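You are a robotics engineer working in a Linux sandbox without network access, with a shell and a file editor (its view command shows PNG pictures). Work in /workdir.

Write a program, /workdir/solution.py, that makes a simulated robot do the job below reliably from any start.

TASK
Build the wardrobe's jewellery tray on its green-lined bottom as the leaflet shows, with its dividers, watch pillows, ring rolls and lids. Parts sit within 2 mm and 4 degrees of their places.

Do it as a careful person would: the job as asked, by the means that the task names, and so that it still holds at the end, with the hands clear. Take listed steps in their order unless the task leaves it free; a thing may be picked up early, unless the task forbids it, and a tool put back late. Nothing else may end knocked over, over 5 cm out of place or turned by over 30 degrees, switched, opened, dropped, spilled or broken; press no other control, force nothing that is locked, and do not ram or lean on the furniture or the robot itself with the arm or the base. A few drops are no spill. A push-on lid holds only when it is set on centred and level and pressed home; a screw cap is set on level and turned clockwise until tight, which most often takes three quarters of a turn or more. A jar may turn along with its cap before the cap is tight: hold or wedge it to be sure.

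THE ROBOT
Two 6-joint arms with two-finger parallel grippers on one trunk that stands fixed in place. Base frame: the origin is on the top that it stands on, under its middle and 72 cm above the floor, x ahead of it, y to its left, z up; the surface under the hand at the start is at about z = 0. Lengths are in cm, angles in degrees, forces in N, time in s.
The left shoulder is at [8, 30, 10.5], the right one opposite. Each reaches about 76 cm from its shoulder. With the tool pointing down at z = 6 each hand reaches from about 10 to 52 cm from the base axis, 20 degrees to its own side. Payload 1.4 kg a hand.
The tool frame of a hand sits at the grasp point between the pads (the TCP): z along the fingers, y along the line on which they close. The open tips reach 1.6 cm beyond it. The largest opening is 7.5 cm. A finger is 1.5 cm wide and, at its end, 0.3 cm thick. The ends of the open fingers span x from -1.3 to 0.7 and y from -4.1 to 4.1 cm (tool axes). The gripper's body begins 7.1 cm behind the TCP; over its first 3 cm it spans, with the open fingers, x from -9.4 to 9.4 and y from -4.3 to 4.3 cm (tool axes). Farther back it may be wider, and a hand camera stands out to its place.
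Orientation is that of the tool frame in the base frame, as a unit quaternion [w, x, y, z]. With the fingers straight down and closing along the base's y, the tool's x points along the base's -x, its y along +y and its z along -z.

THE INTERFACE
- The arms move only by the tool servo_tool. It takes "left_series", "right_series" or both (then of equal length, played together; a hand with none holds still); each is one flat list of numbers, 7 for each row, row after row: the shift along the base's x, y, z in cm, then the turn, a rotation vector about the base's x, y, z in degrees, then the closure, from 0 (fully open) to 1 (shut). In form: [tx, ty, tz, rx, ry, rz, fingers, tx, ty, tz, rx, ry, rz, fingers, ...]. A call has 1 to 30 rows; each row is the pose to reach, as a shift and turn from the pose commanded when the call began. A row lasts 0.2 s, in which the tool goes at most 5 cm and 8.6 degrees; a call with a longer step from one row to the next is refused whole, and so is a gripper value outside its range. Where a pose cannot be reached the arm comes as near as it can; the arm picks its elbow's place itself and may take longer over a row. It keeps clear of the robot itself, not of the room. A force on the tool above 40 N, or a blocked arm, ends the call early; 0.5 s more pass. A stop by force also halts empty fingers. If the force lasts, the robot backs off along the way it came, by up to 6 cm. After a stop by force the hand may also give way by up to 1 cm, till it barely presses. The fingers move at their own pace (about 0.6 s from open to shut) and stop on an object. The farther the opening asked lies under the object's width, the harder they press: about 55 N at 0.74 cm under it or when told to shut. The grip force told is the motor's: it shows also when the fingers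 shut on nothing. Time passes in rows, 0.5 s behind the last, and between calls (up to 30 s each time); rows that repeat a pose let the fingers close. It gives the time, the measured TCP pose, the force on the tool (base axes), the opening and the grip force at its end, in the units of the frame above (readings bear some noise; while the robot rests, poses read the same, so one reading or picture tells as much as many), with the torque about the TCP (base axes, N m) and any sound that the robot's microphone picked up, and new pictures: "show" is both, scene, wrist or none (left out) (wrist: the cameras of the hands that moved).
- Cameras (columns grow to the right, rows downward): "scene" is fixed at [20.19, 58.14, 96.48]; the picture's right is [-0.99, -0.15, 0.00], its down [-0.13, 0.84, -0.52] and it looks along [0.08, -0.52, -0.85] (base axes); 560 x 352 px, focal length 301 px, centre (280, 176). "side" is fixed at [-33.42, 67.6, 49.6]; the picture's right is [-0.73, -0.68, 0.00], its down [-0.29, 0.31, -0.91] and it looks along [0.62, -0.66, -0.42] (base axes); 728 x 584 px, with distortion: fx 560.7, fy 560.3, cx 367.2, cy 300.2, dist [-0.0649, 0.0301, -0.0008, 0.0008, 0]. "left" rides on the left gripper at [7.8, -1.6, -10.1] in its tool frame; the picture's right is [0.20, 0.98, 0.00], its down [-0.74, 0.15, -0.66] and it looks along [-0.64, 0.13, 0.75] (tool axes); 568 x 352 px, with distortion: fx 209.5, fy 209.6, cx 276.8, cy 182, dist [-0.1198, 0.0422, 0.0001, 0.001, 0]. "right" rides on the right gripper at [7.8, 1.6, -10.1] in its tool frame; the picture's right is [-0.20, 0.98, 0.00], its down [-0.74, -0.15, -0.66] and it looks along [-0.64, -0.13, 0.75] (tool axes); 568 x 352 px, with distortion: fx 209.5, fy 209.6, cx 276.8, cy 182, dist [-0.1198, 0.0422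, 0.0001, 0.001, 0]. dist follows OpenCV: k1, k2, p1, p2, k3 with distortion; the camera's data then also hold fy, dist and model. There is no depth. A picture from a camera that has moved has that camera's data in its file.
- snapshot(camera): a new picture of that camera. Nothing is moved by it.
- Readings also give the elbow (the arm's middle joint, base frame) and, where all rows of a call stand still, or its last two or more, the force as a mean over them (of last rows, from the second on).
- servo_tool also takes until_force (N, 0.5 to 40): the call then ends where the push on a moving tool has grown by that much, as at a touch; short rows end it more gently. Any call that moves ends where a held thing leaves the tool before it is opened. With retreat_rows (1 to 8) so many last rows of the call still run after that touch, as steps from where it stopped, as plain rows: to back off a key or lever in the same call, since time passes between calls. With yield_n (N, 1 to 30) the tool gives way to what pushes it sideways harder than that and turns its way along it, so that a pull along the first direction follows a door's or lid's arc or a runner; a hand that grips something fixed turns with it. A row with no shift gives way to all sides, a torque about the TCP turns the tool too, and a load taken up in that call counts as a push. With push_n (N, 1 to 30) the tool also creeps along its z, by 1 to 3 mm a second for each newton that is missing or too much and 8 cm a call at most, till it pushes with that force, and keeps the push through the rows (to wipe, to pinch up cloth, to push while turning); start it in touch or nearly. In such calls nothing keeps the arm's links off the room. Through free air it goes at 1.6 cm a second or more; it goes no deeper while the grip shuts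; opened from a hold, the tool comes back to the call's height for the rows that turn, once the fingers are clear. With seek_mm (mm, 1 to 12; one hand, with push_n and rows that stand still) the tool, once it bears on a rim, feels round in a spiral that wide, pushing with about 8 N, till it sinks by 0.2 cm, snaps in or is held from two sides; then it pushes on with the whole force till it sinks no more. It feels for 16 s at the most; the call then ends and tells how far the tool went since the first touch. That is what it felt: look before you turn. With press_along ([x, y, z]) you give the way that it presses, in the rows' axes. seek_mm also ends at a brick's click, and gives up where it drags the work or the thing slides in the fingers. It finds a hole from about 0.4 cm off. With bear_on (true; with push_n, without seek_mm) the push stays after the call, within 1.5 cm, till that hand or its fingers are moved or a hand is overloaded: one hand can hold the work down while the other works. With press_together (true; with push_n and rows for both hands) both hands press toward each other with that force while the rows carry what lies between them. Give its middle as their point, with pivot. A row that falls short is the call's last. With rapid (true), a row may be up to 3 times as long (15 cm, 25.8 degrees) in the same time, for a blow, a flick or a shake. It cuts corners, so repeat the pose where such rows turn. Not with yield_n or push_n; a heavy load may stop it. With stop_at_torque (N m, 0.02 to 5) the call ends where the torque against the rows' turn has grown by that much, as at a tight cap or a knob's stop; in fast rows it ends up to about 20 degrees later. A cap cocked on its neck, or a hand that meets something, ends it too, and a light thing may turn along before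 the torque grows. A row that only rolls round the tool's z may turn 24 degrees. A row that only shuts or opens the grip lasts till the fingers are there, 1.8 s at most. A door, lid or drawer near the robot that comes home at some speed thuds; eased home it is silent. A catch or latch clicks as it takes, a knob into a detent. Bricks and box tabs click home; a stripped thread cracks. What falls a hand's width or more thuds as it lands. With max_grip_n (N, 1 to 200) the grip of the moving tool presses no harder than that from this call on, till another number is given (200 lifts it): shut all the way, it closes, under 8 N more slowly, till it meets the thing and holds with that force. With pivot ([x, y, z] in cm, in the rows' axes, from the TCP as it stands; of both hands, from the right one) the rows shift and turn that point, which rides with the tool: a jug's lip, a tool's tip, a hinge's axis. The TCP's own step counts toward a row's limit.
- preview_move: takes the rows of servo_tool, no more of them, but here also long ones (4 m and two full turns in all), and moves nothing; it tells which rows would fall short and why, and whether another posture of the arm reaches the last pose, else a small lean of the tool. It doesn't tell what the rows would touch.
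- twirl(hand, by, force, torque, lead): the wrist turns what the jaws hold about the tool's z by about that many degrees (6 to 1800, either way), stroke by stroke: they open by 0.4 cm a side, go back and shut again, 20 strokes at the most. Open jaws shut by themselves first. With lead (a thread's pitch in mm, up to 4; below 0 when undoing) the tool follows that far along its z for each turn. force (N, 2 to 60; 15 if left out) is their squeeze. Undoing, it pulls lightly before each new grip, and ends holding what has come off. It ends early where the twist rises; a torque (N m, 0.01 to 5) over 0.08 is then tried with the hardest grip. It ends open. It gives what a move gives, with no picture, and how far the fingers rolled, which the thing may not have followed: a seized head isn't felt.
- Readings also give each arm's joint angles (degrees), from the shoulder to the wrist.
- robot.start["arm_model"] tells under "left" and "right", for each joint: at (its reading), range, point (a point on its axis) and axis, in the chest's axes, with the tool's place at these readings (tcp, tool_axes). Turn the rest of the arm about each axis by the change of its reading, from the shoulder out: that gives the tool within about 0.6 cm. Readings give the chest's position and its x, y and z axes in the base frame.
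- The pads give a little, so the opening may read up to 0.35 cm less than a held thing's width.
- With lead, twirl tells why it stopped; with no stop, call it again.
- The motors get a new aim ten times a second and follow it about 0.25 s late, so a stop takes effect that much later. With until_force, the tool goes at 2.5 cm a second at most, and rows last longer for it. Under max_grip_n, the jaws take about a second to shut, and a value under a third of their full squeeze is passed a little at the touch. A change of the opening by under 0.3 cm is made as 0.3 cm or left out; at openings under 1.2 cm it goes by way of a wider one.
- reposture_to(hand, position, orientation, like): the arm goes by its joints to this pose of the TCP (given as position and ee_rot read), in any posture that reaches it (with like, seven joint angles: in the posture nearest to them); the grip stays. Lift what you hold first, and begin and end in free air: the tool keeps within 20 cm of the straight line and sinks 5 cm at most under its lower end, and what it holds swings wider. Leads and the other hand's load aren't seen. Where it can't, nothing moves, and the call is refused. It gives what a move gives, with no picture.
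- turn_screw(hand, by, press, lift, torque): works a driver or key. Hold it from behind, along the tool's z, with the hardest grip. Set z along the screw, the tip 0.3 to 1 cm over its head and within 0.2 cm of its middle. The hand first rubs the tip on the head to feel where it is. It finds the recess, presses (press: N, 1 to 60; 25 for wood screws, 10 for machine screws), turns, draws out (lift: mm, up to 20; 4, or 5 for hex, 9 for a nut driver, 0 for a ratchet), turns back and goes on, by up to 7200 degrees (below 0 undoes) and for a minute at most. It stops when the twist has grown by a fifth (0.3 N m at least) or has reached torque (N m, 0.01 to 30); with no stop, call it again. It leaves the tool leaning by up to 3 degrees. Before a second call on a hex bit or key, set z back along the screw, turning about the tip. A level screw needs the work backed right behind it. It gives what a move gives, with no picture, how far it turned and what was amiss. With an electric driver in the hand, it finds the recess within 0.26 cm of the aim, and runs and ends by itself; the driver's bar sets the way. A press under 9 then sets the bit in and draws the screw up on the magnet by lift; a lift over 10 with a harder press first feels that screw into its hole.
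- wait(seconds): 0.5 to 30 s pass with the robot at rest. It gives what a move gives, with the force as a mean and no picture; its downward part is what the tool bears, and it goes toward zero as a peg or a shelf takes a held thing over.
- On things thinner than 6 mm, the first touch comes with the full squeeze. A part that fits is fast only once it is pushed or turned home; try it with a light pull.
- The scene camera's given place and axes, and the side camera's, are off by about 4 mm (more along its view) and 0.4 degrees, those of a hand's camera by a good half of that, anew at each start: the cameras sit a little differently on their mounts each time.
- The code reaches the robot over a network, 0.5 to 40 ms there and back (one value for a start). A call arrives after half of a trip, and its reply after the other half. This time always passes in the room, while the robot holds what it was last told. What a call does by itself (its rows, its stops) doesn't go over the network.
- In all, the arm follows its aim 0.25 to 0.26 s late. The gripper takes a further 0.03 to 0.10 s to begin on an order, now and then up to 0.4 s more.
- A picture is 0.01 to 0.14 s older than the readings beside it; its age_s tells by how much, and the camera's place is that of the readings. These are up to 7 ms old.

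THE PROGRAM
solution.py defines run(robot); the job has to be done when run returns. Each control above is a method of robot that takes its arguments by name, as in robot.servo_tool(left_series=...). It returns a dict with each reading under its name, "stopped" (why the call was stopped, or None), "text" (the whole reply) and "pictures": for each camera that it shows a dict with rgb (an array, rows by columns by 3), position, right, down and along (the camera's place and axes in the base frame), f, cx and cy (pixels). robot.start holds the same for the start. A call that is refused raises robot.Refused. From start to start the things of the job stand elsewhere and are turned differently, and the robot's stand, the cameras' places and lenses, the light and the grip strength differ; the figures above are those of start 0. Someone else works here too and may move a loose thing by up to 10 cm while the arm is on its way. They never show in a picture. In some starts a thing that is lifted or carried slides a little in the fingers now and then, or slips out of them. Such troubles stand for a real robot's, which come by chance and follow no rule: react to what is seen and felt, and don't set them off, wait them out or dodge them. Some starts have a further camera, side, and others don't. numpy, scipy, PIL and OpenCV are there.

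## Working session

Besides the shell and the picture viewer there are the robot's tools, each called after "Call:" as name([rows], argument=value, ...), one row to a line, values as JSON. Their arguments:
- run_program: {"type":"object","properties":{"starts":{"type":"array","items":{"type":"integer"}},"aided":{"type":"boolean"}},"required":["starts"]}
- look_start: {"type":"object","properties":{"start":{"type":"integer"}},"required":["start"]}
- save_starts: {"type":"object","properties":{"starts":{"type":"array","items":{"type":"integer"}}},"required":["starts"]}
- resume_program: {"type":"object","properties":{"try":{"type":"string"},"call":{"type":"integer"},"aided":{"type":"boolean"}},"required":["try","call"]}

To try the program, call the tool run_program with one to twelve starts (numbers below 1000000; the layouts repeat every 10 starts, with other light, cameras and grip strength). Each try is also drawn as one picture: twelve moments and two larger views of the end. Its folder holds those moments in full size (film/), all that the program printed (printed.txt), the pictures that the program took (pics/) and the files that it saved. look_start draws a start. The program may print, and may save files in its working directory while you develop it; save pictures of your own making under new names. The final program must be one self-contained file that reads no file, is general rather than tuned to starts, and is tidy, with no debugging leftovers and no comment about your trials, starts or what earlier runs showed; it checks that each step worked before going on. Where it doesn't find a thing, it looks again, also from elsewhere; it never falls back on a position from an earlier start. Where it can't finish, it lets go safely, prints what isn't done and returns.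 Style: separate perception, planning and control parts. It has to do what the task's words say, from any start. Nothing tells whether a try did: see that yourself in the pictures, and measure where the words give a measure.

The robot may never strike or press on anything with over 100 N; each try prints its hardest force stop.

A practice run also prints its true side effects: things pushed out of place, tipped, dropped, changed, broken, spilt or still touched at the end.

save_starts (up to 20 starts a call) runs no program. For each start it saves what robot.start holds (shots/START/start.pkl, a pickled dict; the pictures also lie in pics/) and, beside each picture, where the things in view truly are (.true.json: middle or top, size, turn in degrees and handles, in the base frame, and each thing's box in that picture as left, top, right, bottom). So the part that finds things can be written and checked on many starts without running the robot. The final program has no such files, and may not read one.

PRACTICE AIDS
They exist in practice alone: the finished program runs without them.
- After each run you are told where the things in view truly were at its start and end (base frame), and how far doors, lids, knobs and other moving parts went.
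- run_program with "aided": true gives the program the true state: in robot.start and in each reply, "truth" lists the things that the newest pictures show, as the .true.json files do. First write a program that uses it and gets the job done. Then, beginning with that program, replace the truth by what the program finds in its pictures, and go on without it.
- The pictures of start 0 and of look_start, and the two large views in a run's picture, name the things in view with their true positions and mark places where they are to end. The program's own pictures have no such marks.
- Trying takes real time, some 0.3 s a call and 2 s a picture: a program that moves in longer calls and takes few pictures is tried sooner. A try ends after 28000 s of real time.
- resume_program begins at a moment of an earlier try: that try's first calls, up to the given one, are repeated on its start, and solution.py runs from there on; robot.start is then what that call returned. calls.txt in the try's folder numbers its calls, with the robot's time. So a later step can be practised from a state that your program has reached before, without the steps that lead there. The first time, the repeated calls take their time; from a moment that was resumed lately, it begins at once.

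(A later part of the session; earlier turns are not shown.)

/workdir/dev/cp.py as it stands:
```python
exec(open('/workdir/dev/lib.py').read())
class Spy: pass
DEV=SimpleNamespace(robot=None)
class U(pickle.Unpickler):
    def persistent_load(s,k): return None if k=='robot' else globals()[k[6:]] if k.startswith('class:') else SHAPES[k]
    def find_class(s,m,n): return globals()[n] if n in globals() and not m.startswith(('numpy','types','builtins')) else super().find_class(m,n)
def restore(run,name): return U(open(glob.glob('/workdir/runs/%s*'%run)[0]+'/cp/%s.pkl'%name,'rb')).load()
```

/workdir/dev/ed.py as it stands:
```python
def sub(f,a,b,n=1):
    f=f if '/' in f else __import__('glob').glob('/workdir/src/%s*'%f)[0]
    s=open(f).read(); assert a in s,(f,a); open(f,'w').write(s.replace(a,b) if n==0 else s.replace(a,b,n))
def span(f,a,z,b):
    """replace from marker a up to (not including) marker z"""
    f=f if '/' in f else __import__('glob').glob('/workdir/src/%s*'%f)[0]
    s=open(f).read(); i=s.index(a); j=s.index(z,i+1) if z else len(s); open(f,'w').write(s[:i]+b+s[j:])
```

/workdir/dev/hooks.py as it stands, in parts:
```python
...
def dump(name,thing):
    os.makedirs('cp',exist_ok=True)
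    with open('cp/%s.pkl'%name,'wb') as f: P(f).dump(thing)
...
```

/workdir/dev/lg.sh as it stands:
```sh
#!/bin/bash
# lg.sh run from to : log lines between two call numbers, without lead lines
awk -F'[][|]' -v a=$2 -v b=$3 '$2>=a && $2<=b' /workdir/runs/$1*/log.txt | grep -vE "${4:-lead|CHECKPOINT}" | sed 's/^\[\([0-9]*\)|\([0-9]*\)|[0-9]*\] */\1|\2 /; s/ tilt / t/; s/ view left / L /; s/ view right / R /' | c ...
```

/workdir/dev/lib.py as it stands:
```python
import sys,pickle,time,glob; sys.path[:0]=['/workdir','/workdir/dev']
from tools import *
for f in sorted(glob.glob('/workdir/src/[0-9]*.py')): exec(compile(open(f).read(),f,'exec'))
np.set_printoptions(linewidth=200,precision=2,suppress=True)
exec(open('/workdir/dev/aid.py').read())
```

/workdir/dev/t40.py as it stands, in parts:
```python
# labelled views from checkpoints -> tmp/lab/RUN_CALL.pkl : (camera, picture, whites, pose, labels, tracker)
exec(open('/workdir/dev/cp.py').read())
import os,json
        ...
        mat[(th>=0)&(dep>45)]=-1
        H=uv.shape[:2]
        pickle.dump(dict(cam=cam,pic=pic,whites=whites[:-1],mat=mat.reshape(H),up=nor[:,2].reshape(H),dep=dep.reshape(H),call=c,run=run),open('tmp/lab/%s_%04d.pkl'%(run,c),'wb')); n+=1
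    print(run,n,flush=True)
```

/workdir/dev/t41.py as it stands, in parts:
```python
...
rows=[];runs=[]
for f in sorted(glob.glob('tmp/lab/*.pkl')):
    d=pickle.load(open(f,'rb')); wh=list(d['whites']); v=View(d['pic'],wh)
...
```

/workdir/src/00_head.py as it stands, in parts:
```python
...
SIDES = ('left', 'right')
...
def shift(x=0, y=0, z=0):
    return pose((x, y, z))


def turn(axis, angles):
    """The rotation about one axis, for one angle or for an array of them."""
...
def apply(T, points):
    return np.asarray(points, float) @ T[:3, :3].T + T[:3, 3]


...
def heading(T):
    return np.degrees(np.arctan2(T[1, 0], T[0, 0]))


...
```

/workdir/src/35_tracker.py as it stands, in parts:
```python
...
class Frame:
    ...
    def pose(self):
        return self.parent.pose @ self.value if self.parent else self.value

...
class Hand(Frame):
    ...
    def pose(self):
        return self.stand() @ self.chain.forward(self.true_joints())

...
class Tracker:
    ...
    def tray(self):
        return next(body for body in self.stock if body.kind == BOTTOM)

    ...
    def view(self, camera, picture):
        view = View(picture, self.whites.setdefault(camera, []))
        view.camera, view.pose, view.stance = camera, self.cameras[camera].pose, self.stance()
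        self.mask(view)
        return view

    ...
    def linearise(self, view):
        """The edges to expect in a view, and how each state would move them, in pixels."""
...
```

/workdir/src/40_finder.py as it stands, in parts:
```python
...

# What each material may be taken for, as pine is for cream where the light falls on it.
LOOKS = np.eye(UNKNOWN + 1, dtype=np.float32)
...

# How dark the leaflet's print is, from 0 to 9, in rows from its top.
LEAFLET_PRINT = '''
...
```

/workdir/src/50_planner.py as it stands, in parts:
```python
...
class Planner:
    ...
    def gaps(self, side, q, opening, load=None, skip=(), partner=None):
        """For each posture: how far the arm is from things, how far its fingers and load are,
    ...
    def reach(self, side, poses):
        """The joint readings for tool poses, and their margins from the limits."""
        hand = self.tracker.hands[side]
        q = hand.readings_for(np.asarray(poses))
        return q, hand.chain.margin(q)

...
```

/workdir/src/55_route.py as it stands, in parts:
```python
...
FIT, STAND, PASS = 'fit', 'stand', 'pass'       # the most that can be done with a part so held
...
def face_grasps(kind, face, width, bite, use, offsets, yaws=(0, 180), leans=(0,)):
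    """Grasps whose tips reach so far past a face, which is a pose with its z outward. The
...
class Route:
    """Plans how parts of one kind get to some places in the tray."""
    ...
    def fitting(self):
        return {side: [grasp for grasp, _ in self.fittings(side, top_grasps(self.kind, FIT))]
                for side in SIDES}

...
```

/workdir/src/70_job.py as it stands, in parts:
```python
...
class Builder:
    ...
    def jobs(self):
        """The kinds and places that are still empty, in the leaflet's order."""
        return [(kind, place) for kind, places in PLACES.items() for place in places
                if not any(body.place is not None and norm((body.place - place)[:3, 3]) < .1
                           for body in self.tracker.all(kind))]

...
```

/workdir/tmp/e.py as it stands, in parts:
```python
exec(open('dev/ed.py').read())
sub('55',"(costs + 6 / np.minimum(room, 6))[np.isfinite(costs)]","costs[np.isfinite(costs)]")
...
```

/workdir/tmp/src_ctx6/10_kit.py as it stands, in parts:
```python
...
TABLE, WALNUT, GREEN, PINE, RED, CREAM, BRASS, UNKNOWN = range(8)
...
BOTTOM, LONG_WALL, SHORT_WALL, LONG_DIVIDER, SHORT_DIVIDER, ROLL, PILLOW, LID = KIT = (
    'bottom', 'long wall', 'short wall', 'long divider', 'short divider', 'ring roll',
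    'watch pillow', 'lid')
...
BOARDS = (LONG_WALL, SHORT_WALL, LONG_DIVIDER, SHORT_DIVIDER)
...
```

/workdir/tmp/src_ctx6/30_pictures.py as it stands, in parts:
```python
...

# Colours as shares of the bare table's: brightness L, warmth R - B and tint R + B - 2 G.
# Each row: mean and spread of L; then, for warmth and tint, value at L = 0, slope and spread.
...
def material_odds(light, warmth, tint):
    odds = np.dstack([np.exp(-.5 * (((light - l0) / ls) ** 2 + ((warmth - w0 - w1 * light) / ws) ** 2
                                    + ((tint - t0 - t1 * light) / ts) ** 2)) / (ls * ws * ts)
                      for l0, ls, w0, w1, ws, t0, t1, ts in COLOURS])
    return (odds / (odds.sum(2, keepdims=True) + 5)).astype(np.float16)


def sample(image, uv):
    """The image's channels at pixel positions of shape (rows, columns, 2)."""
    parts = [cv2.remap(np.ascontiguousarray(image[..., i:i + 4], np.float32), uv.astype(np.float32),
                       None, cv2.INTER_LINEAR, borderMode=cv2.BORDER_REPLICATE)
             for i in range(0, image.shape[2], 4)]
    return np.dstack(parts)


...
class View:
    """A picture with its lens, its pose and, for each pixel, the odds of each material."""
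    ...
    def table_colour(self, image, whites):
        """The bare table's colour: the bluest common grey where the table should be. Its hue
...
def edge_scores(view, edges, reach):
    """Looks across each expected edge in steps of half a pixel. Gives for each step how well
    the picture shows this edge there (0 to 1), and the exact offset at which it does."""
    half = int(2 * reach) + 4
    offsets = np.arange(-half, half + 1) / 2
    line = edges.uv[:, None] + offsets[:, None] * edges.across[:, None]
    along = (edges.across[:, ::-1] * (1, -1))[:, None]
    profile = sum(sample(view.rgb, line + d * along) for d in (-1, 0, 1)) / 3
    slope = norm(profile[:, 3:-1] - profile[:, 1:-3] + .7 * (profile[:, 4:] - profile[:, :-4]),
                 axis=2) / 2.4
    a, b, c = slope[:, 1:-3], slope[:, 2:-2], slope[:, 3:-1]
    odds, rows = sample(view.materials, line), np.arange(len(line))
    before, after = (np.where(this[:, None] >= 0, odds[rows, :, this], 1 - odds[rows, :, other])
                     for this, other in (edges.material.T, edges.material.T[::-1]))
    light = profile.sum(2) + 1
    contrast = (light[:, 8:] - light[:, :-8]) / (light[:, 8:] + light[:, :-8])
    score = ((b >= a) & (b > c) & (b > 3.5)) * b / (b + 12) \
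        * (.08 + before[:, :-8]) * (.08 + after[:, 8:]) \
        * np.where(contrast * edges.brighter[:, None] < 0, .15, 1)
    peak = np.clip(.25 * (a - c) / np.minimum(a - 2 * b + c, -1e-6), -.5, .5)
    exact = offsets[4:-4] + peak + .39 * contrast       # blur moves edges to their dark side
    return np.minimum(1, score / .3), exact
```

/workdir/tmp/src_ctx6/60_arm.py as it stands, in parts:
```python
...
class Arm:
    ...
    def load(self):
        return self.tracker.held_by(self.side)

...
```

View /workdir/tmp/a.png

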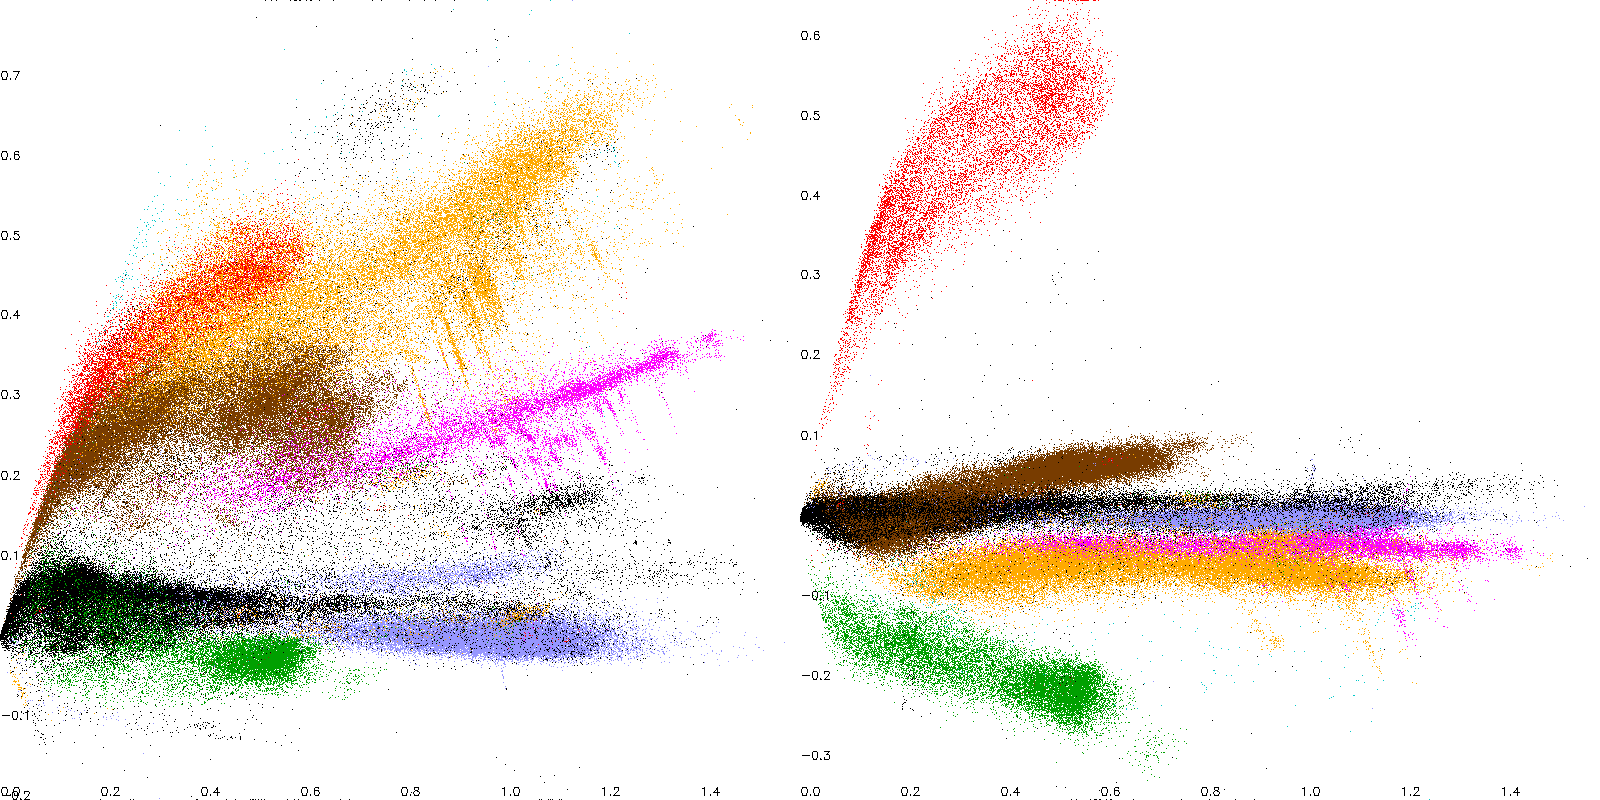

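```bash
cd /workdir && python - <<'E'
s=open('dev/t40.py').read()
s=s.replace("        H=uv.shape[:2]\n","        H=uv.shape[:2]; E=tr.linearise(v)[0]\n        if E is None: continue\n        E.kind=np.array([x.kind for x in tr.bodies])[E.owner]; E.intray=np.array([tr.tray in (x,x.parent) for x in tr.bodies])[E.owner]\n").replace("dict(cam=cam,","dict(E=E,cam=cam,")
open('dev/t40.py','w').write(s)
E
rm tmp/lab/*; (python dev/t40.py 013_start50 013_start54 013_start55 013_start56 016 > tmp/o1.txt 2>&1 &) ; timeout 550 python dev/t40.py 018 >/dev/null; sleep 5
cat > dev/t42.py <<'E'
exec(open('/workdir/dev/cp.py').read())
rows=[];runs=[]
for f in sorted(glob.glob('tmp/lab/*.pkl')):
    d=pickle.load(open(f,'rb')); v=View(d['pic'],list(d['whites'])); E=d['E']
    sm=cv2.GaussianBlur(v.rgb.astype(np.float32),(0,0),.6); W=v.table_colour(sm,list(d['whites']))
    if d['run'] not in runs: runs.append(d['run'])
    k=(E.worth>.5)&(E.depth<40)
    for j,s in enumerate((-2,2)):
        rgb=sample(sm,(E.uv+s*E.across)[k][:,None])[:,0] if k.any() else np.zeros((0,3)); m=E.material[k,j]
        div=np.isin(E.kind[k],(LONG_DIVIDER,SHORT_DIVIDER))
        rows.append(np.c_[np.full(len(m),runs.index(d['run'])),m,div,rgb,np.tile(W,(len(m),1))][m>=0])
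R=np.vstack(rows); pickle.dump((R,runs),open('tmp/pixe.pkl','wb'))
c=R[:,3:6]/R[:,6:9]; L=c.mean(1); w=c[:,0]-c[:,2]; t=c[:,0]+c[:,2]-2*c[:,1]
o=material_odds(L[:,None],w[:,None],t[:,None])[:,0].astype(float)
print('own odds: rows runs; cols WALNUT GREEN PINE PINEdiv RED CREAM BRASS')
for i,r in enumerate(runs):
    k=R[:,0]==i
    print(r,R[k,6:9].mean(0).round(),*['%.2f'%o[s,m].mean() if (s:=k&(R[:,1]==m)&np.isin(R[:,2],u)).sum()>5 else '  - ' for m,u in ((1,[0,1]),(2,[0,1]),(3,0),(3,1),(4,[0,1]),(5,[0,1]),(6,[0,1]))])
cols=np.array([(150,150,255),(120,60,0),(0,160,0),(255,170,0),(255,0,0),(255,0,255),(0,200,200),(0,0,0),(0,0,255)])
im=np.full((800,1600,3),255,np.uint8); p=np.random.permutation(len(R))[:150000]; lab=np.where((R[:,1]==3)&(R[:,2]==1),8,R[:,1]).astype(int)
for off,y,y0,sc in ((0,w,-.2,800),(800,t,-.35,800)):
    x=np.clip(L[p]/1.6*800,0,799).astype(int)+off; yy=np.clip(799-(y[p]-y0)*sc,0,799).astype(int); im[yy,x]=cols[lab[p]]
    for g in np.arange(0,1.6,.2): cv2.putText(im,'%.1f'%g,(off+int(g/1.6*800),795),0,.4,(0,0,0))
    for g in np.arange(-.3,.8,.1): cv2.putText(im,'%.1f'%g,(off,int(799-(g-y0)*sc)),0,.4,(0,0,0))
cv2.imwrite('tmp/a.png',im[...,::-1])
E
python dev/t42.py
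```

```text
own odds: rows runs; cols WALNUT GREEN PINE PINEdiv RED CREAM BRASS
013_start50 [183. 195. 200.] 0.59 0.58 0.77 0.80   -    -  0.00
013_start54 [189. 195. 194.] 0.87 0.97 0.80 0.56 0.96 0.99 0.82
013_start55 [210. 207. 201.] 0.92 0.96 0.74 0.56 0.87   -    - 
013_start56 [204. 221. 230.] 0.84 0.99 0.68 0.69   -    -    - 
016_start60 [169. 183. 192.] 0.88 0.74 0.90 0.86 0.86 0.96 0.38
016_start61 [146. 152. 149.] 0.95 0.96 0.82   -    -    -    - 
016_start62 [160. 159. 154.] 0.91 0.46 0.83 0.91 0.97 0.98 0.55
016_start63 [182. 184. 178.] 0.90 0.52 0.88 0.89 0.96 0.96 0.46
018_start64 [173. 193. 206.] 0.89 0.99 0.91 0.88 0.93 0.94 0.62
018_start66 [215. 210. 201.] 0.93 0.42 0.87 0.56 0.90 0.92 0.36
018_start67 [165. 173. 182.] 0.90 0.70 0.89 0.90 0.95 0.95 0.44
018_start68 [173. 173. 169.] 0.92 0.66 0.84 0.91 0.97 0.86 0.50
018_start69 [208. 208. 197.] 0.83 0.89 0.90 0.56 0.97 0.99 0.19
018_start75 [202. 204. 193.] 0.87 0.41 0.90 0.57 0.91 0.92 0.53
```

View /workdir/tmp/a.png

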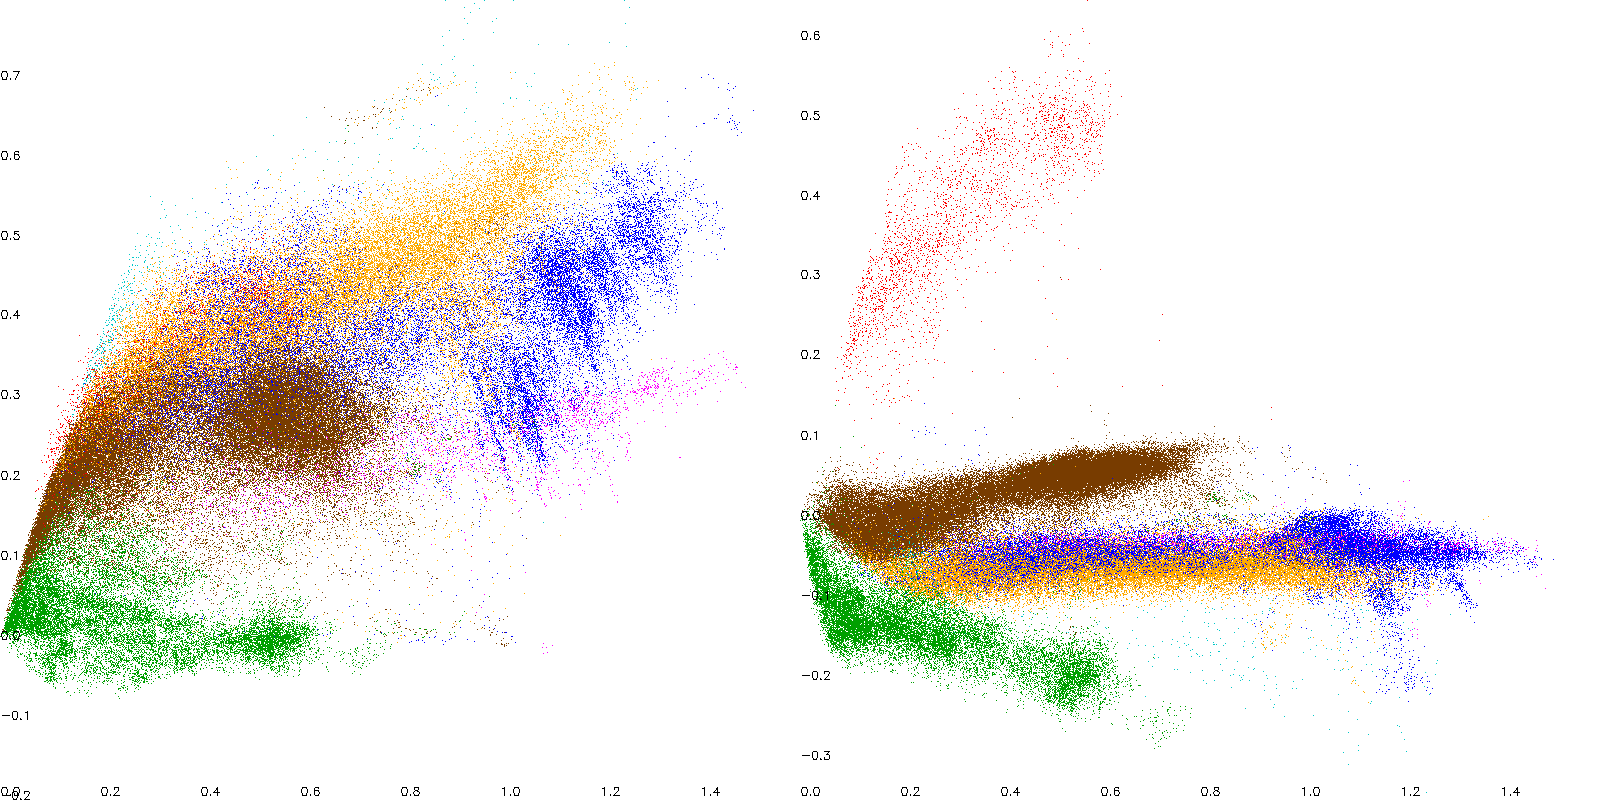

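```bash
cd /workdir && cp -r src tmp/src_ctx7 && cat > dev/t43.py <<'E'
exec(open('/workdir/dev/cp.py').read())
res={}
for f in sorted(glob.glob('tmp/lab/*.pkl')):
    d=pickle.load(open(f,'rb')); v=View(d['pic'],list(d['whites'])); E=d['E']
    sc,ex=edge_scores(v,E,9); off=np.arange(sc.shape[1])/2-9
    true=np.minimum(1,2*sc[:,np.abs(off)<=1].max(1)); false=np.mean([np.minimum(1,2*sc[:,np.abs(off-s)<=1].max(1)) for s in (-7,-4,4,7)],0)
    for name,k in (('bot',E.kind==BOTTOM),('wall',np.isin(E.kind,(LONG_WALL,SHORT_WALL))),('divT',np.isin(E.kind,BOARDS[2:])&E.intray),('div',np.isin(E.kind,BOARDS[2:])&~E.intray),('hold',np.isin(E.kind,HOLDERS)),('roll',E.kind==ROLL),('pil',E.kind==PILLOW),('lid',E.kind==LID)):
        w=E.worth*k*(E.depth<40)
        for r in (d['run'],'all'): res.setdefault(r,{}).setdefault(name,np.zeros(3)).__iadd__([w.sum(),w@true,w@false])
for r,x in sorted(res.items()): print('%-12s'%r,*['%s %.2f/%.2f'%(n,a[1]/a[0],a[2]/a[0]) if a[0]>30 else ' '*(len(n)+10) for n,a in x.items()])
E
python dev/t43.py
python - <<'E'
exec(open('dev/ed.py').read())
span('30','# Colours as shares','def sample(image','''# Colours as shares of the bare table's: brightness L, warmth R - B and tint R + B - 2 G. Each
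# row: material; mean and spread of L; for warmth and for tint, value at L = 0, slope and spread.
COLOURS = (
    (TABLE, .9, .25, .03, -.02, .05, 0, 0, .016),
    (WALNUT, .41, .2, .222, .05, .055, -.012, .127, .022),
    (WALNUT, .09, .05, .02, 1.6, .035, -.01, -.1, .022),        # in the shade
    (GREEN, .5, .13, -.036, 0, .035, -.09, -.25, .04),
    (GREEN, .13, .13, .05, -.05, .045, -.11, -.15, .035),       # in the shade
    (PINE, .7, .3, .28, .183, .06, -.071, .015, .025),
    (PINE, 1.15, .13, -.04, .42, .06, -.045, 0, .025),          # in the light
    (RED, .39, .16, .255, .353, .07, .325, .434, .08),
    (RED, .12, .06, .06, 1.7, .05, .12, 1.3, .06),              # in the shade
    (CREAM, .96, .3, .105, .157, .032, -.032, -.005, .016),
    (BRASS, .6, .35, .377, .359, .08, -.053, -.204, .04),
    (UNKNOWN, .18, .13, .035, 0, .035, 0, .02, .018),           # mostly the gripper's black
)

# What each material may be taken for, as pine is for cream where the light falls on it.
LOOKS = np.eye(UNKNOWN + 1, dtype=np.float32)
LOOKS[[BRASS, CREAM], PINE] = LOOKS[PINE, BRASS] = 1


def material_odds(light, warmth, tint):
    odds = np.zeros(light.shape + (UNKNOWN + 1,), np.float32)
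    for material, l0, ls, w0, w1, ws, t0, t1, ts in COLOURS:
        misfit = ((light - l0) / ls) ** 2 + ((warmth - w0 - w1 * light) / ws) ** 2 \\
            + ((tint - t0 - t1 * light) / ts) ** 2
        odds[..., material] += np.exp(-.5 * misfit) / (ls * ws * ts)
    return (odds / (odds.sum(2, keepdims=True) + 5)).astype(np.float16)


''')
span('40','# What each material may be taken for','# How dark the leaflet','')
sub('30',"odds, rows = sample(view.materials, line), np.arange(len(line))","odds, rows = sample(view.materials, line) @ LOOKS, np.arange(len(line))")
E
python dev/t43.py
```

```text
013_start50  bot 0.68/0.04 wall 0.51/0.12                div 0.74/0.25 hold 0.54/0.25                              lid 0.32/0.10
013_start54  bot 0.99/0.06 wall 1.00/0.25                div 0.85/0.37 hold 0.68/0.29 roll 1.00/0.14               lid 0.92/0.17
013_start55  bot 0.97/0.07 wall 0.92/0.18                div 0.76/0.26 hold 0.47/0.26                                           
013_start56  bot 0.93/0.08 wall 0.94/0.27                div 0.56/0.34 hold 0.46/0.25                                           
016_start60  bot 0.86/0.05 wall 0.93/0.11 divT 0.90/0.10 div 0.92/0.22 hold 0.76/0.22 roll 0.95/0.09 pil 0.93/0.11 lid 0.84/0.10
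016_start61  bot 0.99/0.04 wall 0.92/0.18                              hold 0.74/0.18                                           
016_start62  bot 0.84/0.10 wall 0.93/0.21 divT 0.83/0.21 div 0.97/0.29 hold 0.77/0.31 roll 0.99/0.12 pil 0.95/0.15 lid 0.97/0.19
016_start63  bot 0.85/0.12 wall 0.94/0.25 divT 0.90/0.21 div 0.94/0.37 hold 0.80/0.32 roll 0.94/0.14 pil 0.93/0.15 lid 0.96/0.20
018_start64  bot 0.94/0.11 wall 0.96/0.23                div 0.98/0.36 hold 0.77/0.35 roll 0.99/0.13 pil 0.92/0.15 lid 0.94/0.18
018_start66  bot 0.80/0.09 wall 0.93/0.20 divT 0.53/0.18 div 0.62/0.28 hold 0.76/0.25 roll 0.96/0.11 pil 0.95/0.11 lid 0.92/0.15
018_start67  bot 0.85/0.08 wall 0.92/0.15 divT 0.91/0.15 div 0.96/0.25 hold 0.74/0.24 roll 0.94/0.10 pil 0.93/0.11 lid 0.91/0.13
018_start68  bot 0.92/0.08 wall 0.95/0.21 divT 0.90/0.21 div 0.94/0.34 hold 0.77/0.29 roll 0.99/0.10 pil 0.91/0.14 lid 0.95/0.15
018_start69  bot 0.87/0.09 wall 0.91/0.18                div 0.73/0.28 hold 0.83/0.32                              lid 0.90/0.09
018_start75  bot 0.81/0.10 wall 0.93/0.23 divT 0.57/0.20 div 0.68/0.33 hold 0.80/0.33 roll 0.94/0.10 pil 0.96/0.14 lid 0.93/0.19
all          bot 0.85/0.09 wall 0.92/0.20 divT 0.76/0.18 div 0.86/0.30 hold 0.76/0.28 roll 0.96/0.11 pil 0.93/0.13 lid 0.92/0.16
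013_start50  bot 0.68/0.04 wall 0.51/0.13                div 0.75/0.24 hold 0.52/0.25                              lid 0.35/0.10
013_start54  bot 1.00/0.07 wall 1.00/0.25                div 0.97/0.42 hold 0.66/0.29 roll 1.00/0.13               lid 0.92/0.18
013_start55  bot 0.98/0.08 wall 0.93/0.18                div 0.94/0.34 hold 0.48/0.27                                           
013_start56  bot 0.94/0.09 wall 0.94/0.28                div 0.64/0.37 hold 0.44/0.24                                           
016_start60  bot 0.96/0.06 wall 0.95/0.12 divT 0.93/0.11 div 0.94/0.23 hold 0.76/0.24 roll 0.95/0.08 pil 0.93/0.12 lid 0.87/0.10
016_start61  bot 0.99/0.04 wall 0.92/0.17                              hold 0.75/0.18                                           
016_start62  bot 0.94/0.11 wall 0.96/0.23 divT 0.96/0.21 div 0.98/0.32 hold 0.78/0.35 roll 0.99/0.12 pil 0.95/0.18 lid 0.98/0.20
016_start63  bot 0.94/0.14 wall 0.96/0.26 divT 0.97/0.22 div 0.95/0.38 hold 0.81/0.35 roll 0.95/0.14 pil 0.93/0.18 lid 0.98/0.21
018_start64  bot 0.96/0.11 wall 0.97/0.23                div 0.99/0.35 hold 0.77/0.36 roll 0.99/0.12 pil 0.92/0.16 lid 0.95/0.19
018_start66  bot 0.93/0.10 wall 0.96/0.20 divT 0.94/0.25 div 0.79/0.34 hold 0.77/0.26 roll 0.96/0.11 pil 0.96/0.14 lid 0.95/0.16
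018_start67  bot 0.92/0.08 wall 0.94/0.15 divT 0.94/0.17 div 0.97/0.25 hold 0.74/0.26 roll 0.94/0.10 pil 0.93/0.13 lid 0.92/0.13
018_start68  bot 0.98/0.08 wall 0.97/0.21 divT 0.97/0.23 div 0.98/0.34 hold 0.79/0.33 roll 0.99/0.10 pil 0.91/0.17 lid 0.96/0.16
018_start69  bot 0.88/0.09 wall 0.91/0.19                div 0.89/0.30 hold 0.84/0.34                              lid 0.96/0.11
018_start75  bot 0.95/0.11 wall 0.97/0.24 divT 0.96/0.26 div 0.84/0.38 hold 0.80/0.35 roll 0.95/0.11 pil 0.98/0.15 lid 0.95/0.20
all          bot 0.93/0.10 wall 0.95/0.20 divT 0.95/0.22 div 0.91/0.32 hold 0.77/0.30 roll 0.96/0.11 pil 0.93/0.15 lid 0.93/0.16
```

```bash
cd /workdir && dev/lg.sh 018_start69 0 1000 "lead|CHECKPOINT|view" 170 | head -70; grep -B6 -A4 TROUBLE runs/018_start75/log.txt | grep -vE "lead|CHECKPOINT" | sed 's/^\[\([0-9]*\)|\([0-9]*\)|[0-9]*\] */\1|\2 /; s/ tilt / t/; s/ view left / L /; s/ view right / R /' | cut -c1-150
```

```text
22|13 sift 13 sdi0.59/180 sdi0.70/182 sho0.69/399
22|13 FOUND lwa(19,55,3.1) lwa(2,50,2.2) swa(22,-11,3.2) swa(24,-7,3.1) ldi(32,56,2.7) ldi(28,56,2.7) sdi(18,-20,2.7) sdi(20,-15,2.7) rro(37,-23,1.6) rro(24,-33,1.6) wpi(
22|13 TAKE long wall left 18.76 54.88 3.15 stand t0 at 0.00 0.00 4.00
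30|16 gripped 1.14
32|17 STAND 53.34 26.73 0.00 71.27
41|20 TAKE long wall left 53.33 26.64 2.24 fit t0 at -6.40 0.00 4.00
49|23 gripped 1.14
59|28 start_near_end 0 0.15 -0.68 AGAIN
66|31 start_near_end 1 0.72 -0.13 ok
69|32 start_far_end 0 0.95 0.84 ok
71|33 push_home 0 0.97 0.88 ok
71|33 RELEASE long wall 0.03 0.02 -0.03 -0.58 -0.32 -0.12
76|34 PLACED lwa 0.00 ok;
76|34 PULL 28.97 20.40 1.21
85|38 gripped 1.14
87|39 TROUBLE the long wall is not where it was
88|39 RECOVER
101|44 sift 5 ldi0.60/56 ldi0.69/55 sdi0.61/33
101|44 FOUND lwa(2,50,2.2) swa(22,-11,3.2) swa(24,-7,3.2) ldi(32,56,2.7) ldi(28,56,2.7) sdi(18,-20,2.7) sdi(20,-15,2.7) rro(37,-23,1.6) rro(24,-33,1.6) wpi(49,39,1.9) wpi
101|44 PULL 29.00 20.23 1.21
108|47 gripped 1.14
113|49 PULLED 29.01 20.09 1.33 10.31
113|49 PULL 29.01 20.09 1.33
120|52 gripped 1.14
125|54 PULLED 29.03 20.07 1.27 10.29
125|54 PULL 29.03 20.07 1.27
132|57 gripped 1.14
137|59 PULLED 29.04 19.98 1.31 10.49
137|59 PULL 29.04 19.98 1.31
144|62 gripped 1.14
149|64 PULLED 29.06 19.93 1.26 10.49
149|64 PULL 29.06 19.93 1.26
156|67 gripped 1.14
161|69 PULLED 29.07 19.78 1.28 10.77
161|69 PULL 29.07 19.78 1.28
168|72 gripped 1.14
173|74 PULLED 29.12 19.67 1.25 10.89
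173|74 PULL 29.12 19.67 1.25
180|77 gripped 1.14
185|79 PULLED 29.10 19.56 1.28 11.09
185|79 PULL 29.10 19.56 1.28
192|82 gripped 1.14
197|84 PULLED 29.13 19.52 1.28 11.14
197|84 PULL 29.13 19.52 1.28
204|87 gripped 1.14
209|89 PULLED 29.13 19.43 1.35 11.28
209|89 TAKE long wall left 31.09 10.82 3.33 fit t0 at -6.40 0.00 4.00
216|92 gripped 1.14
226|97 start_near_end 0 0.68 -0.20 ok
229|98 start_far_end 0 0.99 0.85 ok
231|99 push_home 0 1.00 0.92 ok
231|99 RELEASE long wall 0.01 -0.02 -0.06 -0.15 -0.28 -0.15
236|100 PLACED lwa 0.00 ok;
236|100 PULL 29.17 19.39 1.27
243|103 gripped 1.14
248|105 PULLED 29.19 19.33 1.31 11.55
248|105 PULL 29.19 19.33 1.31
255|108 gripped 1.14
257|109 TROUBLE the long wall is not where it was
258|109 RECOVER
272|114 sift 5 ldi0.69/26 sdi0.58/99
272|114 FOUND lwa(2,50,2.3) swa(22,-11,3.2) swa(24,-7,3.2) ldi(32,56,2.7) ldi(28,56,2.7) sdi(19,-19,2.7) sdi(20,-15,2.7) rro(37,-23,1.6) rro(24,-33,1.6) wpi(49,39,1.9) wp
272|114 PULL 29.25 19.15 1.20
279|117 gripped 1.14
284|119 PULLED 29.26 19.03 1.25 11.73
284|119 PULL 29.26 19.03 1.25
291|122 gripped 1.14
293|123 TROUBLE the long wall is not where it was
294|123 RECOVER
306|128 sift 5 ldi0.66/30 sdi0.54/26
225|94 L sdi H 36/0.81,0/0.00 moved 0.01 0.0 T(0.2 0.4 0.1 t0) | ldi0.5 bbo0.3 lho0.6
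225|94 push_home 0 4.67 4.62 ok
225|94 RELEASE short divider 0.05 -0.09 -0.14 -0.18 -0.03 0.06
230|95 L sdi  64/0.28,4/0.56 62/0.26,2/0.29 60/0.26,2/0.96 moved 0.00 0.0 T(0.2 0.5 -0.0 t0) | ldi0.2 bbo0.4
230|95 TROUBLE a short divider does not sit in its place
230|95 RECOVER
242|100 sift 5 ldi0.50/428 ldi0.41/307 sdi0.37/169 bbo0.68/2636
242|100 FOUND sdi(30,-15,2.7) sdi(32,27,2.9) rro(16,16,1.6) rro(21,-27,1.7) wpi(53,36,1.9) wpi(56,55,1.9) lli(54,25,1.4) lli(41,-29,1.4) bbo(32,22,1.2
242|100 TAKE short divider left 31.90 26.79 2.94 fit t0 at 1.30 0.00 3.10
244|101 L sdi  55/0.02,1/0.91 51/0.02,1/0.91 moved 0.00 0.0 T(0.2 -0.1 0.1 t0) | ldi0.5 ldi0.4 bbo0.2
244|101 TROUBLE the short divider is not where it was
244|101 RECOVER
257|106 sift 5 ldi0.47/530 ldi0.44/553 LOST:sdi0.37/169 bbo0.66/3193 lho0.67/724
--
257|106 sift 5 ldi0.49/496 ldi0.47/507 LOST:sdi0.44/286 bbo0.70/2988 lho0.67/729
257|106 sift 5 ldi0.49/499 ldi0.48/510 sdi0.44/284 lho0.67/719
257|106 FOUND sdi(30,-15,2.7) sdi(32,27,3.0) rro(16,16,1.7) rro(21,-27,1.7) wpi(53,36,1.9) wpi(56,55,1.9) lli(54,25,1.4) lli(41,-29,1.5) bbo(32,22,1.2
257|106 TAKE short divider left 31.53 26.76 3.00 fit t0 at 0.00 0.00 3.10
259|107 L sdi  55/0.00,2/0.13 52/0.01,2/0.14 moved 0.01 0.0 T(0.6 -0.1 0.0 t0) | ldi0.5 ldi0.4 bbo0.2
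259|107 TROUBLE the short divider is not where it was
259|107 RECOVER
273|112 sift 5 ldi0.51/502 ldi0.55/419 LOST:sdi0.44/284 lho0.66/819
--
299|124 L sdi H 46/0.73,0/0.00 moved 0.00 0.0 T(0.1 0.5 0.0 t0) | ldi0.6 bbo0.4
299|124 push_home 0 4.59 4.46 ok
299|124 RELEASE short divider 0.02 -0.14 -0.02 -0.43 0.34 -0.13
304|125 L sdi  151/0.45,4/0.89 150/0.45,4/0.96 148/0.45,4/0.95 moved 0.03 0.1 T(0.2 0.5 0.0 t0) | ldi0.1 bbo0.6
304|125 TROUBLE a long divider does not sit in its place
304|125 RECOVER
316|130 sift 5 ldi0.55/340 ldi0.50/316 sdi0.52/307 sdi0.60/262 lho0.67/899
--
524|210 R lli  85/0.82,39/0.85 moved 0.62 0.3 T(0.1 0.5 0.0 t0) | ldi0.5 sdi0.5 wpi0.5
524|210 TAKE lid left 15.66 -3.52 1.29 fit t0 at 0.00 0.00 2.75
527|211 L lli  82/0.91,22/0.86 moved 0.10 0.2 T(0.2 0.5 0.0 t0) | sdi0.5 lho0.6
529|212 L lli  82/0.01,37/0.01 77/0.02,32/0.01 moved 0.01 0.0 T(-5.0 2.7 0.0 t0) | sdi0.4
529|212 TROUBLE the lid is not where it was
529|212 RECOVER
544|217 sift 5 ldi0.58/253 ldi0.48/416 sdi0.50/251 sdi0.52/182 rro0.40/55 LOST:lli0.85/28 lho0.67/477
```

```bash
cd /workdir && cat > dev/t44.py <<'E'
exec(open('/workdir/dev/cp.py').read())
b=restore('018_start69','0076')[0]; tr=b.tracker; pl=b.planner
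print(tr.hands['left'].chain.limits.T, tr.tray.middle, heading(tr.tray.pose))
for kind,place in b.jobs():
    r=Route(pl,None,kind,[place]); print(kind,apply(tr.tray.pose,place[:3,3]),[len(r.fitting[s]) for s in SIDES],[len(Route(pl,None,kind,[place],9).fitting[s]) for s in SIDES])
kind,place=b.jobs()[0]; side='left'
for g in face_grasps(kind,shift(z=4.5),1.2,2.05,FIT,[(x,0) for x in (8.5,6.4,4.5,2.5)]):
    tools=np.array([tr.tray.pose@shift(z=h)@place@g.pose@turn(Y,d) for h,d in ((0,0),(2.2,-5))])
    q,m=pl.reach(side,tools)
    if m.min()>-6: print(g.pose[:3,3],'tilt %.0f'%np.degrees(np.arcsin(g.pose[0,2])),q[0].round(),m.round(),pl.gaps(side,q,2).min(0))
E
python dev/t44.py
```

```text
[[-148.  -88.    2.  -88.    2. -118.]
 [ 173.  118.  175.   88.  178.  118.]] [28.97 20.4   1.21] 10.283331811951829
long wall [27.38 29.16  1.22] [0, 0] [0, 0]
short wall [41.17 22.61  1.22] [22, 0] [18, 0]
short wall [16.77 18.19  1.21] [1, 6] [0, 5]
long divider [29.49 17.55  1.21] [28, 8] [24, 4]
long divider [28.45 23.25  1.21] [22, 0] [18, 0]
short divider [33.1  21.15  1.22] [46, 2] [46, 2]
short divider [24.84 19.65  1.21] [46, 12] [46, 10]
ring roll [29.2  19.14  1.21] [12, 0] [10, 0]
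ring roll [28.74 21.66  1.21] [12, 0] [10, 0]
watch pillow [37.04 21.87  1.22] [10, 0] [8, 0]
watch pillow [20.9  18.94  1.21] [14, 0] [14, 0]
lid [29.99 14.74  4.41] [82, 16] [74, 16]
lid [27.94 26.06  4.42] [84, 0] [76, 0]
[8.5 0.  4. ] tilt 0 [  7. -23. 139.  61.  90.  15.] [24. 19.] [10.02  1.8   3.66 -2.69]
[8.5 0.  4. ] tilt 10 [  5. -12. 134.  65.  87.  12.] [23. 19.] [ 9.32  1.72  3.55 -1.72]
[8.5 0.  4. ] tilt -10 [ 11. -34. 143.  59.  93.  18.] [15. 11.] [10.12  1.73  3.58 -3.33]
[8.5 0.  4. ] tilt 20 [  3.  -2. 130.  69.  85.  10.] [19. 16.] [ 7.77  1.65  3.48 -1.32]
[8.5 0.  4. ] tilt -20 [ 16. -45. 147.  57.  98.  22.] [7. 3.] [ 9.79  1.71  3.55 -3.63]
[8.5 0.  4. ] tilt 30 [  2.   8. 126.  73.  84.   8.] [15. 11.] [ 6.01  1.64  3.47 -0.65]
[8.5 0.  4. ] tilt -30 [ 25. -55. 151.  56. 106.  29.] [-1. -4.] [ 8.68  1.72  3.57 -4.58]
[6.4 0.  4. ] tilt 0 [  5. -18. 135.  60.  90.  13.] [28. 25.] [10.52  2.16  3.66 -1.77]
[6.4 0.  4. ] tilt 10 [  3.  -7. 130.  64.  87.  10.] [24. 21.] [ 9.32  2.13  3.55 -0.69]
[6.4 0.  4. ] tilt -10 [  8. -28. 141.  56.  93.  15.] [21. 17.] [10.31  2.28  3.58 -2.66]
[6.4 0.  4. ] tilt 20 [  2.   3. 125.  69.  86.   8.] [19. 16.] [ 7.77  2.18  3.48 -0.15]
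[6.4 0.  4. ] tilt -20 [ 12. -39. 146.  52.  97.  18.] [13.  8.] [ 8.93  2.34  3.55 -3.58]
[6.4 0.  4. ] tilt 30 [  1.  12. 121.  74.  84.   7.] [14. 11.] [6.01 2.24 3.47 0.27]
[6.4 0.  4. ] tilt -30 [ 19. -50. 151.  50. 103.  23.] [4. 1.] [ 7.52  2.36  3.57 -4.93]
[4.5 0.  4. ] tilt 0 [  4. -13. 132.  58.  90.  11.] [30. 27.] [10.6   2.45  3.66 -0.67]
[4.5 0.  4. ] tilt 10 [  2.  -3. 126.  64.  88.   9.] [24. 22.] [9.32 2.33 3.55 0.32]
[4.5 0.  4. ] tilt -10 [  6. -23. 138.  53.  92.  13.] [26. 22.] [10.07  2.37  3.58 -1.68]
[4.5 0.  4. ] tilt 20 [  1.   7. 121.  69.  86.   8.] [19. 16.] [7.52 2.27 3.48 1.01]
[4.5 0.  4. ] tilt -20 [  9. -34. 144.  49.  96.  16.] [18. 14.] [ 8.42  2.34  3.55 -2.96]
[4.5 0.  4. ] tilt 30 [ -0.  16. 116.  75.  85.   6.] [13. 11.] [5.56 2.26 3.47 1.17]
[4.5 0.  4. ] tilt -30 [ 14. -45. 150.  45. 101.  19.] [10.  6.] [ 6.72  2.36  3.57 -4.54]
[2.5 0.  4. ] tilt 0 [  3.  -9. 129.  57.  90.  10.] [31. 28.] [10.49  2.45  3.66  0.66]
[2.5 0.  4. ] tilt 10 [  1.   1. 122.  64.  88.   8.] [24. 22.] [8.84 2.33 3.55 1.47]
[2.5 0.  4. ] tilt -10 [  4. -19. 135.  51.  92.  12.] [32. 28.] [ 9.62  2.37  3.58 -0.44]
[2.5 0.  4. ] tilt 20 [  0.  11. 116.  70.  86.   7.] [18. 16.] [7.11 2.27 3.48 2.04]
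[2.5 0.  4. ] tilt -20 [  7. -29. 142.  46.  95.  13.] [24. 19.] [ 8.2   2.34  3.55 -1.87]
[2.5 0.  4. ] tilt 30 [ -1.  20. 111.  77.  85.   6.] [11. 10.] [5.32 2.26 3.47 2.17]
[2.5 0.  4. ] tilt -30 [ 11. -40. 148.  41. 100.  15.] [15. 11.] [ 6.23  2.36  3.57 -3.52]
```

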